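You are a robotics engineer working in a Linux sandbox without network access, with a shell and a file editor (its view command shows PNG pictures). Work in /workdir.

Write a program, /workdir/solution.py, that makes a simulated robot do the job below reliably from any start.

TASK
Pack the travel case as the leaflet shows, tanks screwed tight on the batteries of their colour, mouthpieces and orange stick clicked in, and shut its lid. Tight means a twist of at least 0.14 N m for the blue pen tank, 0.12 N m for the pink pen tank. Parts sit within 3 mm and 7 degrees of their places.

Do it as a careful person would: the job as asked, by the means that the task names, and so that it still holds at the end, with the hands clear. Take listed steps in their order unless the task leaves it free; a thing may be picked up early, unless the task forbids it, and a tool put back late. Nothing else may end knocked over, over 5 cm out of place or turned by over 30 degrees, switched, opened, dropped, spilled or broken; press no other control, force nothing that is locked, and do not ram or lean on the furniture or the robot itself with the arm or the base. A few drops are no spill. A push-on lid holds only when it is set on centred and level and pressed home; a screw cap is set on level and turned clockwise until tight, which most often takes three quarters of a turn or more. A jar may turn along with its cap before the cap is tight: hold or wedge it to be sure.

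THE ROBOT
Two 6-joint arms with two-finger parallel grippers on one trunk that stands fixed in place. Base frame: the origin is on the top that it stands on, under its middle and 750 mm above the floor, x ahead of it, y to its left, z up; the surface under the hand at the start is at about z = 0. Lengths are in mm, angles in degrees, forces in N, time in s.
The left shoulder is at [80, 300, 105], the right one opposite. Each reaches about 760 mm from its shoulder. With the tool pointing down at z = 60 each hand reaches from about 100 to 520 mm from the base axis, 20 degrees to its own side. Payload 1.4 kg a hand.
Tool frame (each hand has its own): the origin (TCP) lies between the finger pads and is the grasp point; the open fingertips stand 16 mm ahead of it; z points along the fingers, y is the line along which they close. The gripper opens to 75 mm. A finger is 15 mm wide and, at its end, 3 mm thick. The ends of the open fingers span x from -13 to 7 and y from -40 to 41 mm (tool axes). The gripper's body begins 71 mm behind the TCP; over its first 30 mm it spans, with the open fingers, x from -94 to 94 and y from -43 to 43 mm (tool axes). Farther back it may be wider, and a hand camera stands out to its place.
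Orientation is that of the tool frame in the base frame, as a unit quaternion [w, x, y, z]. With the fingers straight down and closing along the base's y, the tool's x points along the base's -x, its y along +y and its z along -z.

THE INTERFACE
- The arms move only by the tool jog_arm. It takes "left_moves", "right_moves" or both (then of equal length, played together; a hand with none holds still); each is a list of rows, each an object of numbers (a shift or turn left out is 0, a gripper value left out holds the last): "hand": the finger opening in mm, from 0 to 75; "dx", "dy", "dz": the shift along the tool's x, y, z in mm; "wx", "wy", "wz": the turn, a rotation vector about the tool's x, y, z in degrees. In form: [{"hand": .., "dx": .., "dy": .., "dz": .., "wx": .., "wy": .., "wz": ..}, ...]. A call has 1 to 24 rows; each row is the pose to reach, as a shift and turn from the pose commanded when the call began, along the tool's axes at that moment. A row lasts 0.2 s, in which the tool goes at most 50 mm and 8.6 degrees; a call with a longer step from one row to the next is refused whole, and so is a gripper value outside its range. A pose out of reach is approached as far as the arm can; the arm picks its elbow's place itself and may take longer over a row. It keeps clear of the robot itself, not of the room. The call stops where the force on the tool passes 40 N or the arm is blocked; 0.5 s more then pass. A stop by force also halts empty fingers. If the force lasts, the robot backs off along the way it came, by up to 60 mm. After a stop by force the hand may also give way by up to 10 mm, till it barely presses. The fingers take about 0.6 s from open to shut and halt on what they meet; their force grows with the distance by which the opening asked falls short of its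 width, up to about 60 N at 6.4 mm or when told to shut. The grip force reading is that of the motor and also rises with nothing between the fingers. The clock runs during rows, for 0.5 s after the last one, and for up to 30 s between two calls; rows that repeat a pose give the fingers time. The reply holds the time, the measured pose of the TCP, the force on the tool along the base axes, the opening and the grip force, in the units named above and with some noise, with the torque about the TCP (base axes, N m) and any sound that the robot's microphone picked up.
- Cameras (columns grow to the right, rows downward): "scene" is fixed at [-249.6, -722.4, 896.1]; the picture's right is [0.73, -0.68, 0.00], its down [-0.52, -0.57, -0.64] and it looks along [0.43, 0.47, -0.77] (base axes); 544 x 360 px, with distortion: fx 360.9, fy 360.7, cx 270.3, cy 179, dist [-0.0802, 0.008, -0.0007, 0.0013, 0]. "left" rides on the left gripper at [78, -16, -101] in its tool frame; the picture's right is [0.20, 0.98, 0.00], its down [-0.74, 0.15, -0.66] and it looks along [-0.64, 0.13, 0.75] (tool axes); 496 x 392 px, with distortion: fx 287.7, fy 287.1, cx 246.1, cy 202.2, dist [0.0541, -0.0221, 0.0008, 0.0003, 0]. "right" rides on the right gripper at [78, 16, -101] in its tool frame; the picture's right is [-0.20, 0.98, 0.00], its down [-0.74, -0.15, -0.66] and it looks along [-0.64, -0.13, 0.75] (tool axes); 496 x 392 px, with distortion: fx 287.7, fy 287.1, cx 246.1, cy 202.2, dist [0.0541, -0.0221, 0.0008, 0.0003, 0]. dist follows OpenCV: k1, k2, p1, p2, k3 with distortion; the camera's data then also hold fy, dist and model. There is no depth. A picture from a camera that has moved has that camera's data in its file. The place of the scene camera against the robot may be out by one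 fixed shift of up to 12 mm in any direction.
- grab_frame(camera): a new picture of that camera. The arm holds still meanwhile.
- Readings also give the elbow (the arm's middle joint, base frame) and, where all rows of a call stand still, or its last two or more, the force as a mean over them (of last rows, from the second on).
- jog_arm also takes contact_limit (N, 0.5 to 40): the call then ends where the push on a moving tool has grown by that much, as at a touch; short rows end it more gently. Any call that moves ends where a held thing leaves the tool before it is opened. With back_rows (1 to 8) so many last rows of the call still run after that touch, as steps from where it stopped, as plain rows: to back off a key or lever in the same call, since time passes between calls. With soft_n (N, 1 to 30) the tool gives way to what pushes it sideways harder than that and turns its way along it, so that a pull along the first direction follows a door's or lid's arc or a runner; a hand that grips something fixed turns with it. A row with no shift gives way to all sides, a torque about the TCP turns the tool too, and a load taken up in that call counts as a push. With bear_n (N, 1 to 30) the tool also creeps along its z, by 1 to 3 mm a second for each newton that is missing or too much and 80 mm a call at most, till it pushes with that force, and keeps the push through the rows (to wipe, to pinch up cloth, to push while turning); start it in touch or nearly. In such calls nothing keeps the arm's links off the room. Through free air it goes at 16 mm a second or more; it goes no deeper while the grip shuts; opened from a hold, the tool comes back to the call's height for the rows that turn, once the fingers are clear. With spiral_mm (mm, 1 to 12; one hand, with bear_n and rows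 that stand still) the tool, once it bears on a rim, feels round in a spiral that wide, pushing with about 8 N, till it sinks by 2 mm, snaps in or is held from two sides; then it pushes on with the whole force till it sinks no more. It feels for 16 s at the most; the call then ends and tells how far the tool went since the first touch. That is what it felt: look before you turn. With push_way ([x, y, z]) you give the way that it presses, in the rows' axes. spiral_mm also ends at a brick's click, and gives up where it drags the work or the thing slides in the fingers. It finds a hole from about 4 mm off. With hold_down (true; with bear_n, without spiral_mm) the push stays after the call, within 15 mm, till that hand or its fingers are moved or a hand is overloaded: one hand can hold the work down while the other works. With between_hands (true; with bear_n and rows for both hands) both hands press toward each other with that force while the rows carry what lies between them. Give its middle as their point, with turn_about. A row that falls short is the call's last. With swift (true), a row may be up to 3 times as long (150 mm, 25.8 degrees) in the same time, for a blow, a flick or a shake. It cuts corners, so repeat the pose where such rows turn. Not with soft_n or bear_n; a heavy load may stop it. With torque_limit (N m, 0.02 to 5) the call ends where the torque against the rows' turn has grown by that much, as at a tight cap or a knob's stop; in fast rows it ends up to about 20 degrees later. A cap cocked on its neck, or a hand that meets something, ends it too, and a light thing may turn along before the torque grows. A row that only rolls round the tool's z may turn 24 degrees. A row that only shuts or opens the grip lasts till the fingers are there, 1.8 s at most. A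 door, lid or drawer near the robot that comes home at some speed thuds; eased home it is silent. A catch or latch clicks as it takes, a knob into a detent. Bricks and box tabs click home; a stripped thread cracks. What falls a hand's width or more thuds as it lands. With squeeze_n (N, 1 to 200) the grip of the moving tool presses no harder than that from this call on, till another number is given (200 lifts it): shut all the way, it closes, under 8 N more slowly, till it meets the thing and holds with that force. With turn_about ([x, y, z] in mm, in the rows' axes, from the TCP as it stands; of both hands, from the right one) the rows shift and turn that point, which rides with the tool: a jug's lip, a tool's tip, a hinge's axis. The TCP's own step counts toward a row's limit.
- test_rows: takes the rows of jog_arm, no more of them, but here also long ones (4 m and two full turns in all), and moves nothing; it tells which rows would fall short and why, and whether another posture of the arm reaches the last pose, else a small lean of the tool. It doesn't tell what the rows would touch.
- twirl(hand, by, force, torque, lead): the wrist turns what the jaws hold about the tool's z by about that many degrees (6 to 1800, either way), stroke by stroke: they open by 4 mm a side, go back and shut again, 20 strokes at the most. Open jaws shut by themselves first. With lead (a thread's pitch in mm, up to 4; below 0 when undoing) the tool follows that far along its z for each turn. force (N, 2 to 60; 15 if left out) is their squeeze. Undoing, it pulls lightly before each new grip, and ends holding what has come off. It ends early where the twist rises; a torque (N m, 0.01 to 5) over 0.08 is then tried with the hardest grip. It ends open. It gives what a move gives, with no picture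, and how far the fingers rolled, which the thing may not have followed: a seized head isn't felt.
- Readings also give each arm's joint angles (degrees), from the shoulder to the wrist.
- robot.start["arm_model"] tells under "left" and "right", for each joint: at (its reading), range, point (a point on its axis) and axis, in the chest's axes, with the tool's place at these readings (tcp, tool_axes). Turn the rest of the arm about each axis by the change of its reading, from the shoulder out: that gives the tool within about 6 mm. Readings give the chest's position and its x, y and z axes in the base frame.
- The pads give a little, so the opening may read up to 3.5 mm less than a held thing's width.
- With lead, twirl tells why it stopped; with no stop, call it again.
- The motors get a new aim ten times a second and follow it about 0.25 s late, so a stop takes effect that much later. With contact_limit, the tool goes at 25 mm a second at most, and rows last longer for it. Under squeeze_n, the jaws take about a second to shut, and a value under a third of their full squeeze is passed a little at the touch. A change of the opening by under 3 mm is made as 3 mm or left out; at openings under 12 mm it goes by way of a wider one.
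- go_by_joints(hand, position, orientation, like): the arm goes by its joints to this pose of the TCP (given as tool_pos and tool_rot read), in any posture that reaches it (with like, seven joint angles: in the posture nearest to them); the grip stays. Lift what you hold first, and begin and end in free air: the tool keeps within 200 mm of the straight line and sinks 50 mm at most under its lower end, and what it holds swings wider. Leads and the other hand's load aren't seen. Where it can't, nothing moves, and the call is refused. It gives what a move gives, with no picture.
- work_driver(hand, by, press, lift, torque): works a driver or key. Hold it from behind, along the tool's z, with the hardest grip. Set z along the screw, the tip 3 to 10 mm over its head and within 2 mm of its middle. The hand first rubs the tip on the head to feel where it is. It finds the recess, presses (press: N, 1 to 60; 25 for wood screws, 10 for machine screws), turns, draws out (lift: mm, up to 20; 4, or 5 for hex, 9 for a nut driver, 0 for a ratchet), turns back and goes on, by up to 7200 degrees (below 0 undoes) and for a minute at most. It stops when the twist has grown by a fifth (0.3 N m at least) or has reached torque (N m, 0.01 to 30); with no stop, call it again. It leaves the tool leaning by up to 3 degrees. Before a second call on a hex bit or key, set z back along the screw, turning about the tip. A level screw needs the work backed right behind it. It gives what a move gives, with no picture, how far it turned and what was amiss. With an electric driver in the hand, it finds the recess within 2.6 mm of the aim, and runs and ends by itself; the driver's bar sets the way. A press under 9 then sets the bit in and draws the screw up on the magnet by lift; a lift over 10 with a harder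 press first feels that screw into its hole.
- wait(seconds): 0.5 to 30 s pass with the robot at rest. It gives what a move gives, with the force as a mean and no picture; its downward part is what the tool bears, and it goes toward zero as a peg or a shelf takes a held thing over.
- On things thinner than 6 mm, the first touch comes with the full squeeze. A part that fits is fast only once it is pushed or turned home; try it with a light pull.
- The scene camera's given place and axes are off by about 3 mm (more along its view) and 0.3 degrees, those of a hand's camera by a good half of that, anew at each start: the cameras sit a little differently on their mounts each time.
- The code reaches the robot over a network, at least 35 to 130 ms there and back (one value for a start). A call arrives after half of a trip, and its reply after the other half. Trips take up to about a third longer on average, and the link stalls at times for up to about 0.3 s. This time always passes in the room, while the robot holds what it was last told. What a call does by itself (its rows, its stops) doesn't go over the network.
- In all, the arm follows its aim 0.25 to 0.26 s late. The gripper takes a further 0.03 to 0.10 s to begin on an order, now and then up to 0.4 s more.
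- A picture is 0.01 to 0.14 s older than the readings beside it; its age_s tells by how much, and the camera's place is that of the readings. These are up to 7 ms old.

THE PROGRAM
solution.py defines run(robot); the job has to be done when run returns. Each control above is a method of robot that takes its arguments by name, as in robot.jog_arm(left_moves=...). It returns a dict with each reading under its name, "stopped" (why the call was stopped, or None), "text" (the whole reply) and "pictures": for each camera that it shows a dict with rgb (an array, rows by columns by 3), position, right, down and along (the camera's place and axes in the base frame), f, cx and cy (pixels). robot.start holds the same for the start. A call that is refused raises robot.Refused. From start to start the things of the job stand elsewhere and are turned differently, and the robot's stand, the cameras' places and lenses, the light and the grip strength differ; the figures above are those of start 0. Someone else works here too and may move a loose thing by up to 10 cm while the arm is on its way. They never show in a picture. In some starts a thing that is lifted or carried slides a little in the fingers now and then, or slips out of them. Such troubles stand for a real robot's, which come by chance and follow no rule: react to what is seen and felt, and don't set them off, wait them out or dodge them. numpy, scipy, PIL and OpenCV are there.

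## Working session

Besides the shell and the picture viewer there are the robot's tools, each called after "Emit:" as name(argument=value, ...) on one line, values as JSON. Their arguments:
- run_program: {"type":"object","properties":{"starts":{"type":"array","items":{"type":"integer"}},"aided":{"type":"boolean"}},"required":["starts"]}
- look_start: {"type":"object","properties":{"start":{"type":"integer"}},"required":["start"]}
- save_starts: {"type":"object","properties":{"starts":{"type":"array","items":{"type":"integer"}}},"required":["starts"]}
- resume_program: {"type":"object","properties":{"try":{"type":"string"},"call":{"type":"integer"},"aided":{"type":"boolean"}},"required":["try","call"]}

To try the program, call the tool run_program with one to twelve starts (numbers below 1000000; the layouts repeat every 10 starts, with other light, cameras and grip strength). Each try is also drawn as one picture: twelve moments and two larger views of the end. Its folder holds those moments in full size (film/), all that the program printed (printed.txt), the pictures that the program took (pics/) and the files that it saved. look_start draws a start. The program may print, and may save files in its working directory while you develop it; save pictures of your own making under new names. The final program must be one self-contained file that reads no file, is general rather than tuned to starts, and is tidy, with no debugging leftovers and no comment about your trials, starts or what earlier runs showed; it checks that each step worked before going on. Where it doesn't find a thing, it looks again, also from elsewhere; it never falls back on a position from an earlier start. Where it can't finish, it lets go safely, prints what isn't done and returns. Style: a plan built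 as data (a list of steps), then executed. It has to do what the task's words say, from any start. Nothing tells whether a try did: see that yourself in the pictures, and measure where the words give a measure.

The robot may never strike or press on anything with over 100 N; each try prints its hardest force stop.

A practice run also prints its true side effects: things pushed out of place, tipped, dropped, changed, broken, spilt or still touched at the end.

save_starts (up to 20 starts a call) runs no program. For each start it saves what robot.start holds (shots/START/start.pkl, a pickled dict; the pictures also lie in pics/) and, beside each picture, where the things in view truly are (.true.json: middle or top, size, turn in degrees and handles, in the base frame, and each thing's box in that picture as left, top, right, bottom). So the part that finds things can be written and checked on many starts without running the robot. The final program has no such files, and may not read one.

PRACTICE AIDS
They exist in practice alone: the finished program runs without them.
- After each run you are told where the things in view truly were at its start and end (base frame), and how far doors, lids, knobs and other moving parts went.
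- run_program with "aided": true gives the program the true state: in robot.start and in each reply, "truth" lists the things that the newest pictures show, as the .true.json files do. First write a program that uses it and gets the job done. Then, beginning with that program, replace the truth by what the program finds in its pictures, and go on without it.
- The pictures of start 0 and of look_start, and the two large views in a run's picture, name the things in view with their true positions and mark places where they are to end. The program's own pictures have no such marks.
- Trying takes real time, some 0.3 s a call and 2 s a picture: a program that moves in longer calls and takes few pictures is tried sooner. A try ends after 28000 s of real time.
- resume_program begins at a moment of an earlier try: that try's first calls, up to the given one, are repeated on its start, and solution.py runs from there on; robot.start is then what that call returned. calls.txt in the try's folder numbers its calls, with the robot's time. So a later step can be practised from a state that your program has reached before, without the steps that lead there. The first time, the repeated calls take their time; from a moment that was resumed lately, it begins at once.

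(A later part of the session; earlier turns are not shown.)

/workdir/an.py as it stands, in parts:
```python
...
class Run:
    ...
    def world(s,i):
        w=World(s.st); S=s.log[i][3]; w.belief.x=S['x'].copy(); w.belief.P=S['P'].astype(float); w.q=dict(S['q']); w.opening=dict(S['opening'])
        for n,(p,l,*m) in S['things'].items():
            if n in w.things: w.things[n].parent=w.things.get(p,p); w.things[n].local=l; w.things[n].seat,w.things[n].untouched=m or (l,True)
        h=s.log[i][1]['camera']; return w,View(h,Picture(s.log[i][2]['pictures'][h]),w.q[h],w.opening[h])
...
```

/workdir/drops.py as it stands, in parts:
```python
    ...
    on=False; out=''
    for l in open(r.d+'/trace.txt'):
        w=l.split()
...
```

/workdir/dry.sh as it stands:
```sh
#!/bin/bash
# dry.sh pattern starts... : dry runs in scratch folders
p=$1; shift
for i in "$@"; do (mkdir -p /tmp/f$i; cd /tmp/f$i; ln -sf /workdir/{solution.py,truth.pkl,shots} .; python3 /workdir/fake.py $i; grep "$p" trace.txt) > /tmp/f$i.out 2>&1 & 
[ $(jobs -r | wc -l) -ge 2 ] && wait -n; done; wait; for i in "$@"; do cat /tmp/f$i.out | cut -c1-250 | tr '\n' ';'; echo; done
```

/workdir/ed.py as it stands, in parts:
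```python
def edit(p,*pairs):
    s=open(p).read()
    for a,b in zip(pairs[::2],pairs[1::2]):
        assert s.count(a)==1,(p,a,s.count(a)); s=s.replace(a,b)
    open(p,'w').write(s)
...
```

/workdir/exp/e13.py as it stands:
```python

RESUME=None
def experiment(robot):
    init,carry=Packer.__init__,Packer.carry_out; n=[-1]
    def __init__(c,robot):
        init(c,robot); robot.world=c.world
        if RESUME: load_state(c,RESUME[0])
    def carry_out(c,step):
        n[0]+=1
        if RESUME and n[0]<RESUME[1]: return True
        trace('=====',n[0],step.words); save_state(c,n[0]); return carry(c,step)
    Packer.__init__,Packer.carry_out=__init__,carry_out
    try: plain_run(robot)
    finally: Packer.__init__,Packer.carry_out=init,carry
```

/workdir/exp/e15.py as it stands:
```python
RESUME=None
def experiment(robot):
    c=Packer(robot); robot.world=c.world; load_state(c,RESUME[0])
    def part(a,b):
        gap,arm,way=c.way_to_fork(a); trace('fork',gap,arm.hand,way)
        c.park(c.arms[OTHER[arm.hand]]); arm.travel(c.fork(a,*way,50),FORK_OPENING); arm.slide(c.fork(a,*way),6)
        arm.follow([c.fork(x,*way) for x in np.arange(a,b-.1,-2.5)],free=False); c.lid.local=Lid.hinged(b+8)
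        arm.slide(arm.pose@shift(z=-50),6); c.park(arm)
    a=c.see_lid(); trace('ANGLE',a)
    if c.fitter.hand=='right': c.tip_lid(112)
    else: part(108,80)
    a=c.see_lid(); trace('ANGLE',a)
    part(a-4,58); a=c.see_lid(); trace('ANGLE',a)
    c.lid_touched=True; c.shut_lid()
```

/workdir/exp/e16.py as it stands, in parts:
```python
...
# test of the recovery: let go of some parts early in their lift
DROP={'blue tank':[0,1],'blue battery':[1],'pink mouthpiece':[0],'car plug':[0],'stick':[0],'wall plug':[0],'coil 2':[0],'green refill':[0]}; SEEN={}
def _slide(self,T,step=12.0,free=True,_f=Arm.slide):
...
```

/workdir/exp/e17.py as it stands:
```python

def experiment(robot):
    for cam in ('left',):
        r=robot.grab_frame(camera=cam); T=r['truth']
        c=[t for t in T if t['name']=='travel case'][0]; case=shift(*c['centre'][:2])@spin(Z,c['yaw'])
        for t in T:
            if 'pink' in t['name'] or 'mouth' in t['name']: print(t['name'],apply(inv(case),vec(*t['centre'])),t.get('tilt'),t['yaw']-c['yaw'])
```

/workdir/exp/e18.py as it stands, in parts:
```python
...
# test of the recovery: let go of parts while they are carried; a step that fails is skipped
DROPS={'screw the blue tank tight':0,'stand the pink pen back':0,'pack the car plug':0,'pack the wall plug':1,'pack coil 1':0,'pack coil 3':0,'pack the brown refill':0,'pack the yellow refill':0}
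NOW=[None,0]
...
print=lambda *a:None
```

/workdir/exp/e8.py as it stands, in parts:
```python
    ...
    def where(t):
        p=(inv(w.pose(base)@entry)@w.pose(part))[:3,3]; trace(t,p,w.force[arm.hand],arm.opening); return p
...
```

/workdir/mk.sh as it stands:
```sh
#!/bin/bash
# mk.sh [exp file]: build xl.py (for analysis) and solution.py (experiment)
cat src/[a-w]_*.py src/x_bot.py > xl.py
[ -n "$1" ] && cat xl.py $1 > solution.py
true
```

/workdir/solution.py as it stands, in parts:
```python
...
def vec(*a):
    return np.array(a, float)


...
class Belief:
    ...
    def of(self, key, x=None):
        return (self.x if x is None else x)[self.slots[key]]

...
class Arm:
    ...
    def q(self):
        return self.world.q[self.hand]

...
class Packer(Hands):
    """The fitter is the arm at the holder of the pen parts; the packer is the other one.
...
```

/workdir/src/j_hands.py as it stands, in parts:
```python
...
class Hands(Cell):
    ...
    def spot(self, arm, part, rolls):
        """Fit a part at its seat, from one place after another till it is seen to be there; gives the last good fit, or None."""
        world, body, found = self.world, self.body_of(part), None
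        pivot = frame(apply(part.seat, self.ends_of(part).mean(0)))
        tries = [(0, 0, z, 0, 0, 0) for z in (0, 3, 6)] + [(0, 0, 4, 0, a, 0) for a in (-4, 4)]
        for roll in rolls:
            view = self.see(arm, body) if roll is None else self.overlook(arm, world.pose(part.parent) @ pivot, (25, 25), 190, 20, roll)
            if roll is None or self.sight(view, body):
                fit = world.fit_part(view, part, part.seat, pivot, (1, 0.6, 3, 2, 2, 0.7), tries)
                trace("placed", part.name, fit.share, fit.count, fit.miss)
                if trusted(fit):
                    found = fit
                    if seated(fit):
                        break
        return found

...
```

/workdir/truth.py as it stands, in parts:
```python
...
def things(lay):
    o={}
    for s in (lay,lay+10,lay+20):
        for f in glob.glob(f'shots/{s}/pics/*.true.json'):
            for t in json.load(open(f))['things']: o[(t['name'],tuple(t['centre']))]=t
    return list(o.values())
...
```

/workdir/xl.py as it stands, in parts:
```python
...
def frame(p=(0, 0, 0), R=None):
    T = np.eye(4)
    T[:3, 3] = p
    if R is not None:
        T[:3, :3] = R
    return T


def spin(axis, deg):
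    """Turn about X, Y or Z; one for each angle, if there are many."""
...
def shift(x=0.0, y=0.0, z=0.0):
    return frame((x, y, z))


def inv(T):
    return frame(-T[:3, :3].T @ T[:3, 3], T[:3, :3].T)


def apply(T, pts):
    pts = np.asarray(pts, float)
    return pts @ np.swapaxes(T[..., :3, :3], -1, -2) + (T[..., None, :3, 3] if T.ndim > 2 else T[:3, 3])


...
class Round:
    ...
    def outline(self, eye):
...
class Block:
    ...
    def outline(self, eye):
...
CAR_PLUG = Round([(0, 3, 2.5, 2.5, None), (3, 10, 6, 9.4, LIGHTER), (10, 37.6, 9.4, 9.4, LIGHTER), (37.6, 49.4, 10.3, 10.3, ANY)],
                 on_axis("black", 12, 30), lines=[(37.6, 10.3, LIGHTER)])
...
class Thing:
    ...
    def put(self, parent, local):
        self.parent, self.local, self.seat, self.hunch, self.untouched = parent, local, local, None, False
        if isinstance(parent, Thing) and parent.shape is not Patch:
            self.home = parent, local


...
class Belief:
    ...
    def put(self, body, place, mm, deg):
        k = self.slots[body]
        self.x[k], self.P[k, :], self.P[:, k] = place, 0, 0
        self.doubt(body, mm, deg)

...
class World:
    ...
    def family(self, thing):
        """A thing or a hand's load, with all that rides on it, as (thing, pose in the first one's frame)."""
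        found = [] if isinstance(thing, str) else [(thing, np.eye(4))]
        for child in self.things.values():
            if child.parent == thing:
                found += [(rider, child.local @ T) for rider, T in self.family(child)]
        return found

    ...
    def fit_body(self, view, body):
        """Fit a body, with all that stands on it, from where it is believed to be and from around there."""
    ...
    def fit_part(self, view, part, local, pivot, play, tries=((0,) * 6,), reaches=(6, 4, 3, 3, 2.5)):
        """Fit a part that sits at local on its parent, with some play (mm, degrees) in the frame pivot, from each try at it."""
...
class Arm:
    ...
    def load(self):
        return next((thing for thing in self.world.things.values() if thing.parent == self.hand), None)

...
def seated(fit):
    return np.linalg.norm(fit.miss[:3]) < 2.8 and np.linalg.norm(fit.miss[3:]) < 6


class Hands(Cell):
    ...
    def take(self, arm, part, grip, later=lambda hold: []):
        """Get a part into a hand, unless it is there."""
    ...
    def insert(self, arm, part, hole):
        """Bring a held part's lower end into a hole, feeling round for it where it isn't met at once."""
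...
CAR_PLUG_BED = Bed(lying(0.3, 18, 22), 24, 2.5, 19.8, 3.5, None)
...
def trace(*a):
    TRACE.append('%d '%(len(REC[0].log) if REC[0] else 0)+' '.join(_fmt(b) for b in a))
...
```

```bash
cd /workdir && cat > /tmp/a.py <<'EOF'
import pickle,sys
sys.path.insert(0,'/workdir')
from xl import *
st,log=pickle.load(open('runs/041_start102/log.pkl','rb'))
C=shift(195,41,0)@spin(Z,97)
for i in range(466,540):
    n,k,r,_=log[i]
    if n=='grab_frame':
        print(i,'pic',k['camera'],[(apply(inv(C),t['centre']).round(1),t.get('tilt'),t.get('yaw',t.get('turn'))) for t in r.get('truth',[]) if 'car plug' in t['name']]); continue
    h='left' if 'left_moves' in k else 'right'
    if i<478 or i>525: print(i,h,len(k[h+'_moves']),r[h+'_tool_pos'],r[h+'_force'],r[h+'_gripper_width'])
EOF
python3 /tmp/a.py; ls runs/041_start102/pics | wc -l
```

```text
466 pic left [(array([26.1, 15.9, 54. ]), 90, 7.0)]
467 left 3 [175.6, 63.6, 50.2] [1.5, -0.3, 2.0] 19.4
468 pic left [(array([25.4, 18. , 36. ]), 90, 7.0)]
469 left 1 [176.8, 63.3, 48.6] [-0.4, 0.5, 0.4] 19.4
470 left 1 [176.3, 63.7, 48.7] [0.3, 0.1, -0.3] 19.4
471 left 8 [175.9, 63.7, 40.8] [-0.1, -1.8, 4.6] 19.4
472 pic left [(array([24.5, 19.2, 27. ]), 90, 7.0)]
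473 left 1 [175.8, 64.1, 41.2] [-0.1, 0.6, -1.7] 19.4
474 left 1 [175.8, 64.0, 41.1] [-0.6, 0.5, 0.0] 19.4
475 left 1 [175.8, 64.0, 41.1] [0.1, -0.4, -0.4] 27.4
476 left 1 [175.8, 64.0, 41.1] [-0.2, -0.8, -0.8] 27.4
477 left 4 [176.7, 64.6, 65.6] [0.6, 0.0, -1.0] 27.4
478 pic left [(array([24.4, 18.2, 22. ]), 90, 7.0)]
480 pic left [(array([24.4, 18.2, 22. ]), 90, 7.0)]
482 pic left [(array([24.4, 18.2, 22. ]), 90, 7.0)]
494 pic left [(array([24.4, 18.2, 22. ]), 90, 7.0)]
497 pic left [(array([24.4, 18.2, 22. ]), 90, 7.0)]
500 pic right [(array([24.4, 18.2, 22. ]), 90, 7.0)]
502 pic right [(array([24.4, 18.2, 22. ]), 90, 7.0)]
505 pic left [(array([24.4, 18.2, 22. ]), 90, 7.0)]
507 pic left [(array([24.4, 18.2, 22. ]), 90, 7.0)]
510 pic left [(array([24.4, 18.2, 22. ]), 90, 7.0)]
512 pic left [(array([24.4, 18.2, 22. ]), 90, 7.0)]
518 pic left [(array([24.4, 18.2, 22. ]), 90, 9.0)]
520 pic left [(array([23.4, 18.3, 48. ]), 90, 9.0)]
522 pic left [(array([22.3, 17.4, 53. ]), 90, 7.0)]
524 pic left [(array([24.4, 18.2, 34. ]), 90, 7.0)]
526 left 1 [177.5, 65.9, 52.5] [-1.3, 2.0, -1.4] 19.1
527 left 1 [177.6, 65.3, 52.3] [-0.2, -0.7, 0.5] 19.1
528 left 8 [177.5, 65.2, 41.3] [-0.9, 0.3, 1.4] 19.1
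529 pic left [(array([23.3, 17.3, 22. ]), 90, 7.0)]
530 left 1 [177.6, 65.4, 41.5] [0.2, 1.3, 0.4] 19.1
531 left 1 [177.3, 65.3, 41.6] [-0.2, -0.2, -0.2] 19.1
532 left 1 [177.2, 65.2, 41.6] [0.4, -0.4, 0.2] 27.2
533 left 1 [177.2, 65.2, 41.6] [-0.4, 1.1, 0.4] 27.2
534 left 4 [177.0, 65.8, 67.3] [-0.8, -0.2, -2.7] 27.2
535 pic left [(array([23.3, 17.3, 22. ]), 90, 7.0)]
536 left 18 [261.5, 358.1, 287.3] [-0.7, 0.0, -2.4] 27.2
537 right 19 [254.2, -175.2, 75.9] [2.5, 0.4, 2.6] 27.5
538 pic right [(array([23.3, 17.3, 22. ]), 90, 7.0)]
539 right 4 [251.0, -175.8, 47.3] [-0.5, -0.3, 0.5] 27.5
412
```

```bash
cd /workdir && cat > placed.py <<'EOF'
"placed.py RUNs : spread of the checks after letting go"
import sys,glob,re,collections,numpy as np
D=collections.defaultdict(list)
for n in sys.argv[1:]:
    for d in sorted(glob.glob(f'runs/{int(n):03d}_start*')):
        for l in open(d+'/trace.txt'):
            m=re.match(r'(\d+) placed (.*?) (\d\.\d+) (\d+) \[(.*)\]',l)
            if m:
                v=np.array(m[5].split(),float); k=re.sub(r'^(blue|pink|brown|green|yellow|red) | \d','',m[2])
                D[k].append((float(m[3]),int(m[4]),v,d[5:]+'@'+m[1]))
for k,L in D.items():
    V=np.array([e[2] for e in L]); s=np.array([e[0] for e in L])
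    print(k,len(L),'share',np.percentile(s,[0,5,50]).round(2),'mean',V.mean(0).round(1),'sd',V.std(0).round(1),'|t|',np.percentile(np.linalg.norm(V[:,:3],axis=1),[50,90,100]).round(1))
    print('   ',[(e[3],e[0],e[2][:3].round(1).tolist()) for e in L if np.linalg.norm(e[2][:3])>2.8 or e[0]<.56][:12])
EOF
python3 placed.py 33 35 41
```

```text
battery 121 share [0.68 0.81 0.89] mean [ 0.5  0.2  0.3 -0.1 -0.5  0.1] sd [0.5 0.5 1.2 0.3 0.7 0.3] |t| [1.4 2.  3. ]
    [('035_start73@439', 0.68, [0.3, 0.7, 2.9])]
car plug 46 share [0.57 0.66 0.88] mean [-0.3 -0.2  1.6  0.   0.8  0.3] sd [1.2 0.7 2.4 0.  1.2 0.8] |t| [1.5 5.5 8.3]
    [('033_start63@505', 0.86, [-2.0, -0.6, 2.4]), ('033_start65@472', 0.77, [-2.6, 0.2, 4.7]), ('033_start66@504', 0.6, [-0.9, 0.3, 8.3]), ('033_start67@500', 0.85, [2.6, 0.1, 5.9]), ('033_start68@530', 0.82, [-2.0, -0.3, 3.1]), ('035_start73@516', 0.78, [-2.1, -0.9, 1.8]), ('035_start76@482', 0.65, [-1.1, -0.5, 5.3]), ('035_start78@469', 0.57, [-0.2, -0.1, 5.9]), ('035_start79@493', 0.85, [-1.8, -0.7, 2.1]), ('035_start82@465', 0.88, [2.1, -0.4, 4.5]), ('041_start100@517', 0.68, [-0.6, -0.6, 5.4]), ('041_start102@479', 0.88, [1.1, -0.7, 3.7])]
wall plug 40 share [0.   0.   0.97] mean [-0.4  0.1  0.   0.2 -1.   0.2] sd [0.4 0.3 1.  0.8 1.  0.4] |t| [0.8 1.3 4.2]
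    [('033_start64@588', 0.84, [0.2, -0.2, 4.2]), ('033_start65@572', 0.84, [0.4, -0.2, 4.0]), ('035_start75@580', 0.01, [-0.0, -0.0, -0.2]), ('035_start75@582', 0.0, [-0.0, -0.1, -0.0]), ('035_start75@584', 0.06, [-0.0, 0.2, -0.6]), ('035_start75@605', 0.0, [0.0, 0.0, 0.0]), ('035_start75@607', 0.12, [0.1, -0.5, -0.0]), ('035_start75@609', 0.08, [0.2, -0.2, -0.2]), ('035_start75@630', 0.01, [0.0, -0.0, -0.0]), ('035_start75@632', 0.0, [-0.0, -0.1, -0.0]), ('035_start75@634', 0.02, [-0.1, 0.1, -0.0])]
coil 120 share [0.55 0.68 0.84] mean [ 0.4  0.2  1.  -0.3 -0.6 -0. ] sd [0.4 0.4 0.9 0.5 0.4 0. ] |t| [1.3 2.4 3.2]
    [('035_start76@660', 0.98, [0.6, 0.4, 2.8]), ('035_start76@686', 0.96, [0.8, 0.5, 3.0]), ('041_start102@668', 0.98, [0.6, 0.6, 2.7]), ('041_start103@705', 0.55, [0.6, 0.5, 1.2])]
refill 118 share [0.53 0.61 0.76] mean [ 0.2  0.1  0.3 -0.3 -0.4 -0. ] sd [0.4 0.3 1.  0.9 0.7 0. ] |t| [0.9 1.7 3.2]
    [('033_start64@772', 0.57, [-0.5, 0.3, 3.1]), ('033_start67@791', 0.53, [-0.0, -0.2, 2.8])]
```

```bash
cd /workdir && ./mk.sh && cat > /tmp/a.py <<'EOF'
import sys,re,glob
sys.path.insert(0,'/workdir')
from an import *
def test(w,view,part,seat):
    part.put(w.things['case'],seat)
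    pivot=frame(apply(seat,25*Z)); out=[]
    for play,tries in (((1,.6,3,2,2,.7),[(0,0,z,0,0,0) for z in (0,3,6)]+[(0,0,4,0,a,0) for a in(-4,4)]),((1,.6,3,2,2,.7),[(0,)*6]),((1,.6,.6,.5,.7,.7),[(0,)*6])):
        f=w.fit_part(view,part,seat,pivot,play,tries); out.append('%.2f %3d %-18s'%(f.share,f.count,f.miss[:3].round(1).tolist()))
    return ' | '.join(out)
for n in (33,35,41):
  for d in sorted(glob.glob(f'runs/{n:03d}_start*')):
    s=int(d.split('start')[1]); T=open(d+'/trace.txt').read()
    r=Run(n,s); I=[int(m) for m in re.findall(r'(\d+) placed car plug',T)]; J=[int(m) for m in re.findall(r'(\d+) placed blue battery',T)]
    for tag,i in (('in   ',I[0]),('empty',J[-1])):
        if tag=='empty' and s%3: continue
        w,view=r.world(i-1); c=w.things['case']; f=w.fit_body(view,c); f.take(); p=w.things['car plug']
        print(n,s,tag,test(w,view,p,CAR_PLUG_BED.seat))
EOF
python3 /tmp/a.py
```

```text
33 60 in    0.94  74 [-0.1, -1.0, 0.5]  | 0.94  74 [-0.1, -1.0, 0.5]  | 0.93  69 [-0.1, -1.1, 0.2] 
33 60 empty 0.52  12 [-0.8, -0.1, -0.8] | 0.52  12 [-0.8, -0.1, -0.8] | 0.48  11 [-0.8, -0.4, -0.3]
33 61 in    0.97  37 [0.2, 0.5, -1.4]   | 0.95  37 [0.2, 0.6, -1.4]   | 0.95  39 [-0.5, 0.6, -0.4] 
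33 62 in    0.85 106 [0.2, -1.3, 2.1]   | 0.85  82 [-0.6, 0.2, 0.5]   | 0.86  83 [-0.8, 0.1, 0.2]  
33 63 in    0.87 102 [-2.2, -0.6, 2.6]  | 0.83  68 [-1.5, -1.0, 1.6]  | 0.82  61 [-0.2, 0.0, -0.3] 
33 63 empty 0.62  23 [-1.1, -0.0, -0.4] | 0.62  23 [-1.1, -0.0, -0.4] | 0.65  24 [-1.1, -0.2, -0.1]
33 64 in    0.85  63 [-0.8, -1.2, -0.0] | 0.85  63 [-0.8, -1.2, -0.0] | 0.88  64 [-0.9, -1.2, -0.1]
33 65 in    0.77  99 [-2.6, 0.2, 4.7]   | 0.77  99 [-2.6, 0.2, 4.7]   | 0.68  50 [0.3, -1.0, 0.4]  
33 66 in    0.60  82 [-0.9, 0.3, 8.1]   | 0.95  36 [0.2, 0.6, -1.4]   | 0.93  62 [-0.5, 1.1, -0.6] 
33 66 empty 0.56  14 [-1.9, -0.2, -0.7] | 0.56  14 [-1.9, -0.2, -0.7] | 0.60  15 [-1.8, -0.4, -0.2]
33 67 in    0.85 111 [2.5, 0.1, 5.9]    | 0.82 102 [0.9, -0.1, 2.8]   | 0.74  72 [0.0, -0.1, 0.3]  
33 68 in    0.81 100 [-2.1, -0.3, 3.2]  | 0.82  96 [-2.0, -0.3, 3.1]  | 0.72  54 [-0.1, -1.1, 0.2] 
33 69 in    0.93  79 [0.4, -0.9, 1.0]   | 0.93  79 [0.4, -0.9, 1.0]   | 0.92  65 [0.5, -1.1, 0.4]  
33 69 empty 0.62  24 [-0.7, -0.0, -0.5] | 0.62  24 [-0.7, -0.0, -0.5] | 0.62  24 [-0.8, -0.2, -0.1]
35 73 in    0.79  96 [-2.2, -0.9, 1.9]  | 0.80  33 [-0.1, -0.2, -1.1] | 0.84  62 [-0.6, 0.2, -0.4] 
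35 74 in    0.95  39 [0.2, 0.6, -1.3]   | 0.93  37 [0.2, 0.6, -1.3]   | 0.94  67 [-0.4, 1.1, -0.6] 
35 75 in    0.92  77 [-0.0, -0.9, 0.9]  | 0.92  76 [-0.0, -0.9, 0.9]  | 0.90  66 [0.3, -1.1, 0.2]  
35 75 empty 0.69  22 [-1.6, -0.2, -0.7] | 0.69  22 [-1.6, -0.2, -0.7] | 0.66  21 [-1.5, -0.4, -0.2]
35 76 in    0.64  83 [-1.2, -0.5, 5.3]  | 0.84  41 [0.1, -0.3, -1.4]  | 0.85  61 [-0.7, 0.3, -0.3] 
35 77 in    0.88 111 [0.7, -1.2, 2.1]   | 0.85  82 [-0.5, -0.4, -1.3] | 0.89  85 [-0.3, 0.1, 0.4]  
35 78 in    0.57  77 [-0.1, -0.1, 5.8]  | 0.72  58 [-1.3, -1.0, 0.7]  | 0.73  54 [-0.9, -1.1, 0.0] 
35 78 empty 0.57  16 [-0.1, -0.1, -0.8] | 0.57  16 [-0.1, -0.1, -0.8] | 0.57  16 [-0.1, -0.4, -0.3]
35 79 in    0.85  86 [-1.7, -0.7, 2.0]  | 0.83  65 [-1.2, -0.9, 1.3]  | 0.93  65 [-0.5, -1.1, 0.2] 
35 80 in    0.97  64 [0.9, 0.9, -1.1]   | 0.97  64 [0.9, 0.9, -1.1]   | 0.94  62 [0.3, 1.1, -0.2]  
35 81 in    0.86  66 [-0.6, -1.1, -0.0] | 0.86  62 [-0.9, -1.1, 0.4]  | 0.86  64 [-0.7, -1.2, 0.0] 
35 81 empty 0.73  22 [-1.5, -0.2, -0.8] | 0.73  22 [-1.5, -0.2, -0.8] | 0.73  22 [-1.4, -0.5, -0.3]
35 82 in    0.88 114 [2.1, -0.4, 4.5]   | 0.86  83 [-0.8, 0.6, -1.6]  | 0.86  83 [-0.1, 1.0, -0.1] 
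41 100 in    0.68  92 [-0.6, -0.6, 5.4]  | 0.78  32 [-0.2, -0.5, -0.9] | 0.73  54 [-0.6, 0.4, -0.4] 
41 101 in    0.84  92 [0.9, 0.9, -0.2]   | 0.59  75 [-2.2, -0.3, 3.9]  | 0.64  47 [0.4, -1.1, 0.4]  
41 102 in    0.88 115 [1.1, -0.7, 3.7]   | 0.89  83 [-0.8, 0.5, 0.0]   | 0.88  85 [-0.8, 0.5, 0.0]  
41 102 empty 0.00   0 [0.0, 0.0, 0.0]    | 0.00   0 [0.0, 0.0, 0.0]    | 0.00   0 [0.0, 0.0, 0.0]   
41 103 in    0.92  68 [-0.8, -1.0, 0.8]  | 0.92  68 [-0.8, -1.0, 0.8]  | 0.92  68 [-0.5, -1.1, 0.1] 
41 104 in    0.61  80 [-0.9, -0.5, 4.6]  | 0.79  55 [0.4, -0.1, -1.6]  | 0.69  51 [-0.5, 0.3, -0.3] 
41 105 in    0.82  86 [-2.7, -0.3, 3.8]  | 0.73  63 [-1.4, -0.9, 2.0]  | 0.81  54 [0.1, 0.9, -0.3]  
41 105 empty 0.76  22 [-2.0, -0.2, -0.6] | 0.76  22 [-2.0, -0.2, -0.6] | 0.75  21 [-1.9, -0.4, -0.2]
41 106 in    0.91 100 [-1.3, -1.0, 2.1]  | 0.91 100 [-1.3, -1.0, 2.1]  | 0.95  69 [-0.1, -1.2, 0.3] 
41 107 in    0.86 110 [2.7, -0.2, 5.4]   | 0.90  64 [-0.2, 0.5, -1.1]  | 0.87  81 [-0.2, 1.1, -0.2] 
41 108 in    0.93  68 [-0.7, -1.1, 0.5]  | 0.92  67 [-0.7, -1.0, 0.6]  | 0.91  67 [-0.4, -1.1, 0.1] 
41 108 empty 0.44  12 [-0.4, -0.1, -0.8] | 0.44  12 [-0.4, -0.1, -0.8] | 0.56  15 [-0.0, -0.4, -0.3]
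41 109 in    0.97  70 [-1.0, -1.1, 0.2]  | 0.97  70 [-1.0, -1.1, 0.2]  | 0.95  69 [-1.0, -1.1, -0.1]
```

```bash
cd /workdir && cat > /tmp/a.py <<'EOF'
import sys,re,glob,collections
sys.path.insert(0,'/workdir')
from an import *
D=collections.defaultdict(list)
for d in sorted(glob.glob('runs/041_start*')):
    s=int(d.split('start')[1]); T=open(d+'/trace.txt').read(); r=Run(41,s); seen=set()
    for i,name in re.findall(r'(\d+) placed (.*?) \d\.\d\d ',T):
        i=int(i); w,view=r.world(i-1); p=w.things[name]
        if p.parent.name!='case' or name in seen or name in('coil 2','coil 3','green refill','yellow refill'): continue
        seen.add(name); f=w.fit_body(view,p.parent); f.take(); true=p.seat
        for dz in (0,4,7):
            seat=shift(z=-dz)@true; p.put(p.parent,seat); pivot=frame(apply(seat,np.array([0,0,max(T_[2,3]+t.shape.length for t,T_ in w.family(p))/2])))
            free=w.fit_part(view,p,seat,pivot,(1,.6,3,2,2,.7),[(0,0,z,0,0,0) for z in (0,3,6)]+[(0,0,4,0,a,0) for a in(-4,4)])
            home=w.fit_part(view,p,seat,pivot,(1,.6,.6,.5,.7,.7))
            D[re.sub(r'^(blue|pink|brown|green|yellow|red) | \d','',name),dz].append((free.share-home.share,home.share,seated(free),seated(home),free.miss[2]))
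for k,L in sorted(D.items()):
    A=np.array(L,float); ok=np.where(A[:,0]<.12,A[:,3]*(A[:,1]>.55),A[:,2])
    print(k,len(L),'diff',np.percentile(A[:,0],[0,25,50,100]).round(2),'home',np.percentile(A[:,1],[0,50,100]).round(2),'free z',A[:,4].mean().round(1),'pass old',A[:,2].mean().round(2),'new',ok.mean().round(2))
EOF
python3 /tmp/a.py
```

```text
('battery', 0) 20 diff [-0.16 -0.06 -0.03  0.04] home [0.84 0.93 0.98] free z 1.4 pass old 1.0 new 1.0
('battery', 4) 20 diff [0.84 0.86 0.89 0.96] home [0. 0. 0.] free z 5.2 pass old 0.0 new 0.0
('battery', 7) 20 diff [0.84 0.86 0.91 0.96] home [0. 0. 0.] free z 8.1 pass old 0.0 new 0.0
('car plug', 0) 10 diff [-0.04 -0.02  0.01  0.2 ] home [0.64 0.87 0.95] free z 2.0 pass old 0.6 new 1.0
('car plug', 4) 10 diff [-0.12 -0.07 -0.06  0.  ] home [0.85 0.93 0.98] free z 4.3 pass old 0.2 new 0.9
('car plug', 7) 10 diff [0.32 0.46 0.56 0.67] home [0.23 0.36 0.5 ] free z 5.5 pass old 0.0 new 0.0
('coil', 0) 20 diff [-0.04  0.    0.04  0.19] home [0.57 0.75 0.93] free z 0.9 pass old 1.0 new 1.0
('coil', 4) 20 diff [-0.02  0.15  0.29  0.46] home [0.39 0.54 0.72] free z 3.9 pass old 0.1 new 0.2
('coil', 7) 20 diff [-0.06  0.11  0.21  0.43] home [0.4 0.6 0.8] free z 6.2 pass old 0.0 new 0.25
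('refill', 0) 20 diff [-0.03 -0.01  0.    0.04] home [0.62 0.73 0.91] free z 0.1 pass old 1.0 new 1.0
('refill', 4) 20 diff [-0.1  -0.05 -0.04  0.06] home [0.61 0.79 0.92] free z 3.3 pass old 0.2 new 1.0
('refill', 7) 20 diff [-0.1  -0.02  0.03  0.54] home [0.26 0.69 0.88] free z 5.7 pass old 0.0 new 0.05
('wall plug', 0) 10 diff [-0.01  0.    0.01  0.05] home [0.9  0.98 1.  ] free z -0.1 pass old 1.0 new 1.0
('wall plug', 4) 10 diff [-0.03 -0.02  0.    0.06] home [0.92 0.98 1.  ] free z 3.7 pass old 0.0 new 0.5
('wall plug', 7) 10 diff [0.06 0.38 0.53 0.64] home [0.35 0.47 0.94] free z 6.5 pass old 0.0 new 0.0
```

```bash
cd /workdir && cat > /tmp/e4.py <<'EOF'
from ed import *
edit('src/j_hands.py','''        """Fit a part at its seat, from one place after another till it is seen to be there; gives the last good fit, or None."""
''','''        """Fit a part at its seat, from one place after another till it is seen to be there; gives the last good fit, or None.

        The black plug is tried at its seat only: any higher, the rim of its dark pocket would pass for its outline.
        """
''','''        tries = [(0, 0, z, 0, 0, 0) for z in (0, 3, 6)] + [(0, 0, 4, 0, a, 0) for a in (-4, 4)]
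''','''        play, tries = (1, 0.6, 3, 2, 2, 0.7), [(0, 0, z, 0, a, 0) for z, a in ((0, 0), (3, 0), (6, 0), (4, -4), (4, 4))]
        if part.shape is CAR_PLUG:
            play, tries = (1, 0.6, 0.6, 0.5, 0.7, 0.7), tries[:1]
''','''pivot, (1, 0.6, 3, 2, 2, 0.7), tries)''','''pivot, play, tries)''')
EOF
PYTHONPATH=. python3 /tmp/e4.py; ./tr.sh 41 100 | awk '$1>=270 && $1<=345' | cut -c1-150 | grep -v "part \|load"
```

```text
270 twist 0.02
271 twist 0.22
272 twist 0.18
275 slid? pink battery 0.72 134 0.75 141 [0.21 -3.95 0.37 -0.38 0.31 1.22]
280 grip pink tank 12.70
281 twist 0.23
289 grip pink tank 12.90
294 ===== 6 stand the pink pen back
294 lean pink battery 0.00
299 ready
300 sunk [1.96 1.31 -0.70] [1.70 -2.30 3.60]
300 sunk [1.96 1.31 -0.70] [1.70 -2.30 3.60]
300 sunk [1.96 1.31 -0.70] [1.70 -2.30 3.60]
309 ready
310 sunk [-0.41 -0.46 -1.42] [1.80 -3.70 4.90]
310 sunk [-0.41 -0.46 -1.42] [1.80 -3.70 4.90]
310 sunk [-0.41 -0.46 -1.42] [1.80 -3.70 4.90]
316 ready
317 sunk [-0.57 -0.02 -0.87] [0.70 -2.00 5.60]
317 sunk [-0.57 -0.02 -0.87] [0.70 -2.00 5.60]
317 sunk [-0.57 -0.02 -0.87] [0.70 -2.00 5.60]
319 ready
320 sunk [0.72 0.76 -4.29] [0.30 -0.70 -0.10]
320 sunk [0.72 0.76 -4.29] [0.30 -0.70 -0.10]
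321 sunk [0.73 0.65 -16.09] [0.00 -0.60 0.80]
321 sunk [0.73 0.65 -16.09] [0.00 -0.60 0.80]
327 placed pink battery 0.86 126 [0.14 0.21 -0.52 -0.85 -0.47 0.00]
327 ===== 7 click the blue pen's mouthpiece in
327 lean blue mouthpiece 15.00
334 grip blue mouthpiece 8.00
342 ready
343 sunk [-0.29 0.11 0.50] [1.20 -2.40 1.80]
344 sunk [0.59 0.75 -0.11] [0.90 -1.30 4.70]
345 sunk [1.33 0.51 -1.21] [-0.50 3.90 0.10]
```

```bash
cd /workdir && cat moved.py; for r in 23 26 27 28 30 33 35; do python3 moved.py $r | grep -v "^start[0-9]* *$"; done 2>&1 | cut -c1-250
```

```text
import sys,glob,re,pickle,numpy as np
for d in sorted(glob.glob(f'runs/{int(sys.argv[1]):03d}_*')):
    st,log=pickle.load(open(d+'/log.pkl','rb')); seen={}; ev=[]
    for i,e in enumerate(log):
        for t in e[2].get('truth',[]) if e[0]=='grab_frame' else []:
            if t['name'] in('travel case','pen parts holder','refill holder','travel case leaflet','green towel','blue staff t-shirt'):
                p=np.array(t['centre'][:2]+[t.get('yaw',0)])
                if t['name'] in seen and np.abs((p-seen[t['name']]+180)%360-180).max()>1.5: ev.append(f"{i} {t['name']} {p-seen[t['name']]}")
                if t['name'] not in seen or np.abs(p-seen[t['name']]).max()>1.5: seen[t['name']]=p
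    print(d[9:],'; '.join(ev)[:300])
start52 876 travel case [-9. 27. -9.]
start62 846 travel case [-7. 19. -8.]
start67 837 travel case [-2. -2.  1.]
```

```bash
cd /workdir && ls exp; grep -l -i "moved\|shove\|belief.put" exp/*.py; head -c 600 exp/e15.py | tail -c 100; tail -12 exp/e15.py | cut -c1-200; tail -5 exp/e17.py | cut -c1-200; cat src/f_belief.py | sed -n 1,83p
```

```text
e1.py
e10.py
e11.py
e12.py
e13.py
e14.py
e15.py
e16.py
e17.py
e18.py
e2.py
e3.py
e4.py
e5.py
e6.py
e7.py
e8.py
e9.py
a)
    if c.fitter.hand=='right': c.tip_lid(112)
    else: part(108,80)
    a=c.see_lid(); trace('AN    c=Packer(robot); robot.world=c.world; load_state(c,RESUME[0])
    def part(a,b):
        gap,arm,way=c.way_to_fork(a); trace('fork',gap,arm.hand,way)
        c.park(c.arms[OTHER[arm.hand]]); arm.travel(c.fork(a,*way,50),FORK_OPENING); arm.slide(c.fork(a,*way),6)
        arm.follow([c.fork(x,*way) for x in np.arange(a,b-.1,-2.5)],free=False); c.lid.local=Lid.hinged(b+8)
        arm.slide(arm.pose@shift(z=-50),6); c.park(arm)
    a=c.see_lid(); trace('ANGLE',a)
    if c.fitter.hand=='right': c.tip_lid(112)
    else: part(108,80)
    a=c.see_lid(); trace('ANGLE',a)
    part(a-4,58); a=c.see_lid(); trace('ANGLE',a)
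    c.lid_touched=True; c.shut_lid()
    for cam in ('left',):
        r=robot.grab_frame(camera=cam); T=r['truth']
        c=[t for t in T if t['name']=='travel case'][0]; case=shift(*c['centre'][:2])@spin(Z,c['yaw'])
        for t in T:
            if 'pink' in t['name'] or 'mouth' in t['name']: print(t['name'],apply(inv(case),vec(*t['centre'])),t.get('tilt'),t['yaw']-c['yaw'])


# ---------------------------------------------------------------- where the hands and the bodies truly are

class Belief:
    """A Kalman filter over each arm's errors and the place (x, y, yaw) of each body on the table."""

    OFFSET, SAG, PLAY, FOOT, CAMERA = (slice(6 * k, 6 * k + 6) for k in range(5))
    PLAY_SIGMA = vec(0.12, 0.08, 0.08, 0.12, 0.15, 0.25)
    ARM_SIGMA = np.r_[2.5, 2.0, 2.0, 3.5, 2.5, 2.5, 0.01, 0.15, 0.25, 0.7, 1.0, 0.01, PLAY_SIGMA,
                      1.5, 1.5, 1.5, 0.3, 0.3, 0.3, 1.5, 1.5, 2.2, 0.15, 0.15, 0.15]
    FIT_FLOOR = np.diag(np.square([0.08, 0.08, 0.08, 0.06, 0.06, 0.06]))

    def __init__(self, bodies):
        self.slots = {hand: np.arange(30) + 30 * k for k, hand in enumerate(SIDE)}
        self.slots.update({body: np.arange(3) + 60 + 3 * k for k, body in enumerate(bodies)})
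        self.x = np.zeros(60 + 3 * len(bodies))
        self.P = np.diag(np.square(np.r_[self.ARM_SIGMA, self.ARM_SIGMA, np.ones(3 * len(bodies))]))

    def of(self, key, x=None):
        return (self.x if x is None else x)[self.slots[key]]

    def slack(self, hand, q, x=None):
        """True joint angles less those that are read."""
        e = self.of(hand, x)
        return e[self.OFFSET] + e[self.SAG] * weight_torques(hand, q) + e[self.PLAY]

    def links(self, hand, q, x=None):
        foot = twist(self.of(hand, x)[self.FOOT])
        return [foot @ T for T in links(hand, q + self.slack(hand, q, x))]

    def tool(self, hand, q, x=None):
        return self.links(hand, q, x)[-1]

    def mount(self, hand, x=None):
        return MOUNT[hand] @ twist(self.of(hand, x)[self.CAMERA])

    def body(self, body, x=None):
        px, py, yaw = self.of(body, x)
        return shift(px, py) @ spin(Z, yaw)

    def joints(self, hand, T):
        """The joint readings at which the tool truly is at T, or None."""
        true = inverse(hand, inv(twist(self.of(hand)[self.FOOT])) @ T)
        return None if true is None else true - self.slack(hand, true - self.slack(hand, true))

    def put(self, body, place, mm, deg):
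        k = self.slots[body]
        self.x[k], self.P[k, :], self.P[:, k] = place, 0, 0
        self.doubt(body, mm, deg)

    def doubt(self, body, mm, deg):
        k = self.slots[body]
        self.P[k, k] += np.square([mm, mm, deg])

    def stir(self, hand, travel):
        """A joint that moves takes up its play anew."""
        k, keep = self.slots[hand][self.PLAY], 0.3 + 0.65 * np.exp(-np.abs(travel) / 2)
        self.x[k] *= keep
        self.P[k, :] *= keep[:, None]
        self.P[:, k] *= keep
        self.P[k, k] += (1 - keep ** 2) * self.PLAY_SIGMA ** 2

    def expect(self, model, keys, floor=FIT_FLOOR, x=None):
        """The pose that model(x) gives, its slopes, and its covariance."""
        x = self.x if x is None else x
        pose, H = model(x), np.zeros((6, len(x)))
        for k in np.concatenate([self.slots[key] for key in keys]):
            H[:, k] = twist_of(inv(pose) @ model(x + 0.01 * np.eye(len(x))[k])) / 0.01
        return pose, H, H @ self.P @ H.T + floor

    def learn(self, model, keys, fit, floor=FIT_FLOOR):
        """Take in a fit that was made with what expect gave as its prior."""
        x = self.x
        for _ in range(3):
            pose, H, S = self.expect(model, keys, floor, x)
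            gain = self.P @ H.T @ np.linalg.inv(S)
            miss = twist_of(inv(pose) @ fit.pose)
            x = self.x + gain @ (miss + H @ (x - self.x))
            if np.abs(miss).max() < 1:
                break
        P = self.P - gain @ (S - np.linalg.inv(np.linalg.inv(S) + fit.info)) @ gain.T
        self.x, self.P = x, (P + P.T) / 2
```

```bash
cd /workdir && cp exp/e13.py exp/e19.py && cat >> exp/e19.py <<'EOF'

# test: as if a body had been moved while the arm is on its way (the belief is shifted)
MOVED={'start the blue tank on its battery':('take','pen parts holder'),"click the pink pen's mouthpiece in":('insert','pen parts holder'),'pack the blue pen':('lay','case'),
       'pack the car plug':('take','refill holder'),'pack coil 2':('insert','case'),'pack the green refill':('take','refill holder'),'shut the lid':('shut_lid','case')}
NOW=[None]
def _wrap(name):
    f=getattr(Packer,name)
    def g(c,*a,**k):
        if MOVED.get(NOW[0],(0,))[0]==name:
            b=c.things[MOVED.pop(NOW[0])[1]]; w=c.world; rng=np.random.default_rng(int(abs(w.force['left'][0]*100+w.q['left'][0]*1000)))
            for _ in range(200):
                r,t=rng.uniform(25,100),rng.uniform(0,6.28); d=vec(r*np.cos(t),r*np.sin(t),rng.uniform(-15,15)); p=w.belief.of(b)+d
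                if 150<p[0]<270 and all(o is b or abs(w.belief.of(o)[1]-p[1])>225 for o in w.bodies): break
            w.belief.x[w.belief.slots[b]]=p; trace('MOVED',b.name,d)
        return f(c,*a,**k)
    setattr(Packer,name,g)
for n_ in ('take','insert','lay','shut_lid'): _wrap(n_)
def _co(c,step,_f=Packer.carry_out):
    NOW[0]=step.words; return _f(c,step)
Packer.carry_out=_co
EOF
./mk.sh exp/e19.py && python3 -c "import ast;ast.parse(open('solution.py').read())" && timeout 100 ./dry.sh "MOVED\|Trace" 0 | cut -c1-600
```

```text
Trouble while trying to pack the blue pen: no free way for the right hand.;Trouble while trying to pack the blue pen: no free way for the right hand.;Trouble while trying to pack the blue pen: no free way for the right hand.;Trouble while trying to pack the blue pen: no free way for the right hand.;Not done: pack the blue pen; pack the car plug; click the stick into the wall plug; pack the wall plug; pack coil 1; pack coil 2; pack coil 3; pack coil 4; pack the brown refill; pack the green refill; pack the yellow refill; pack the red refill; shu;0 cpu 35 [] [];47 MOVED pen parts holder [29.37 -
```

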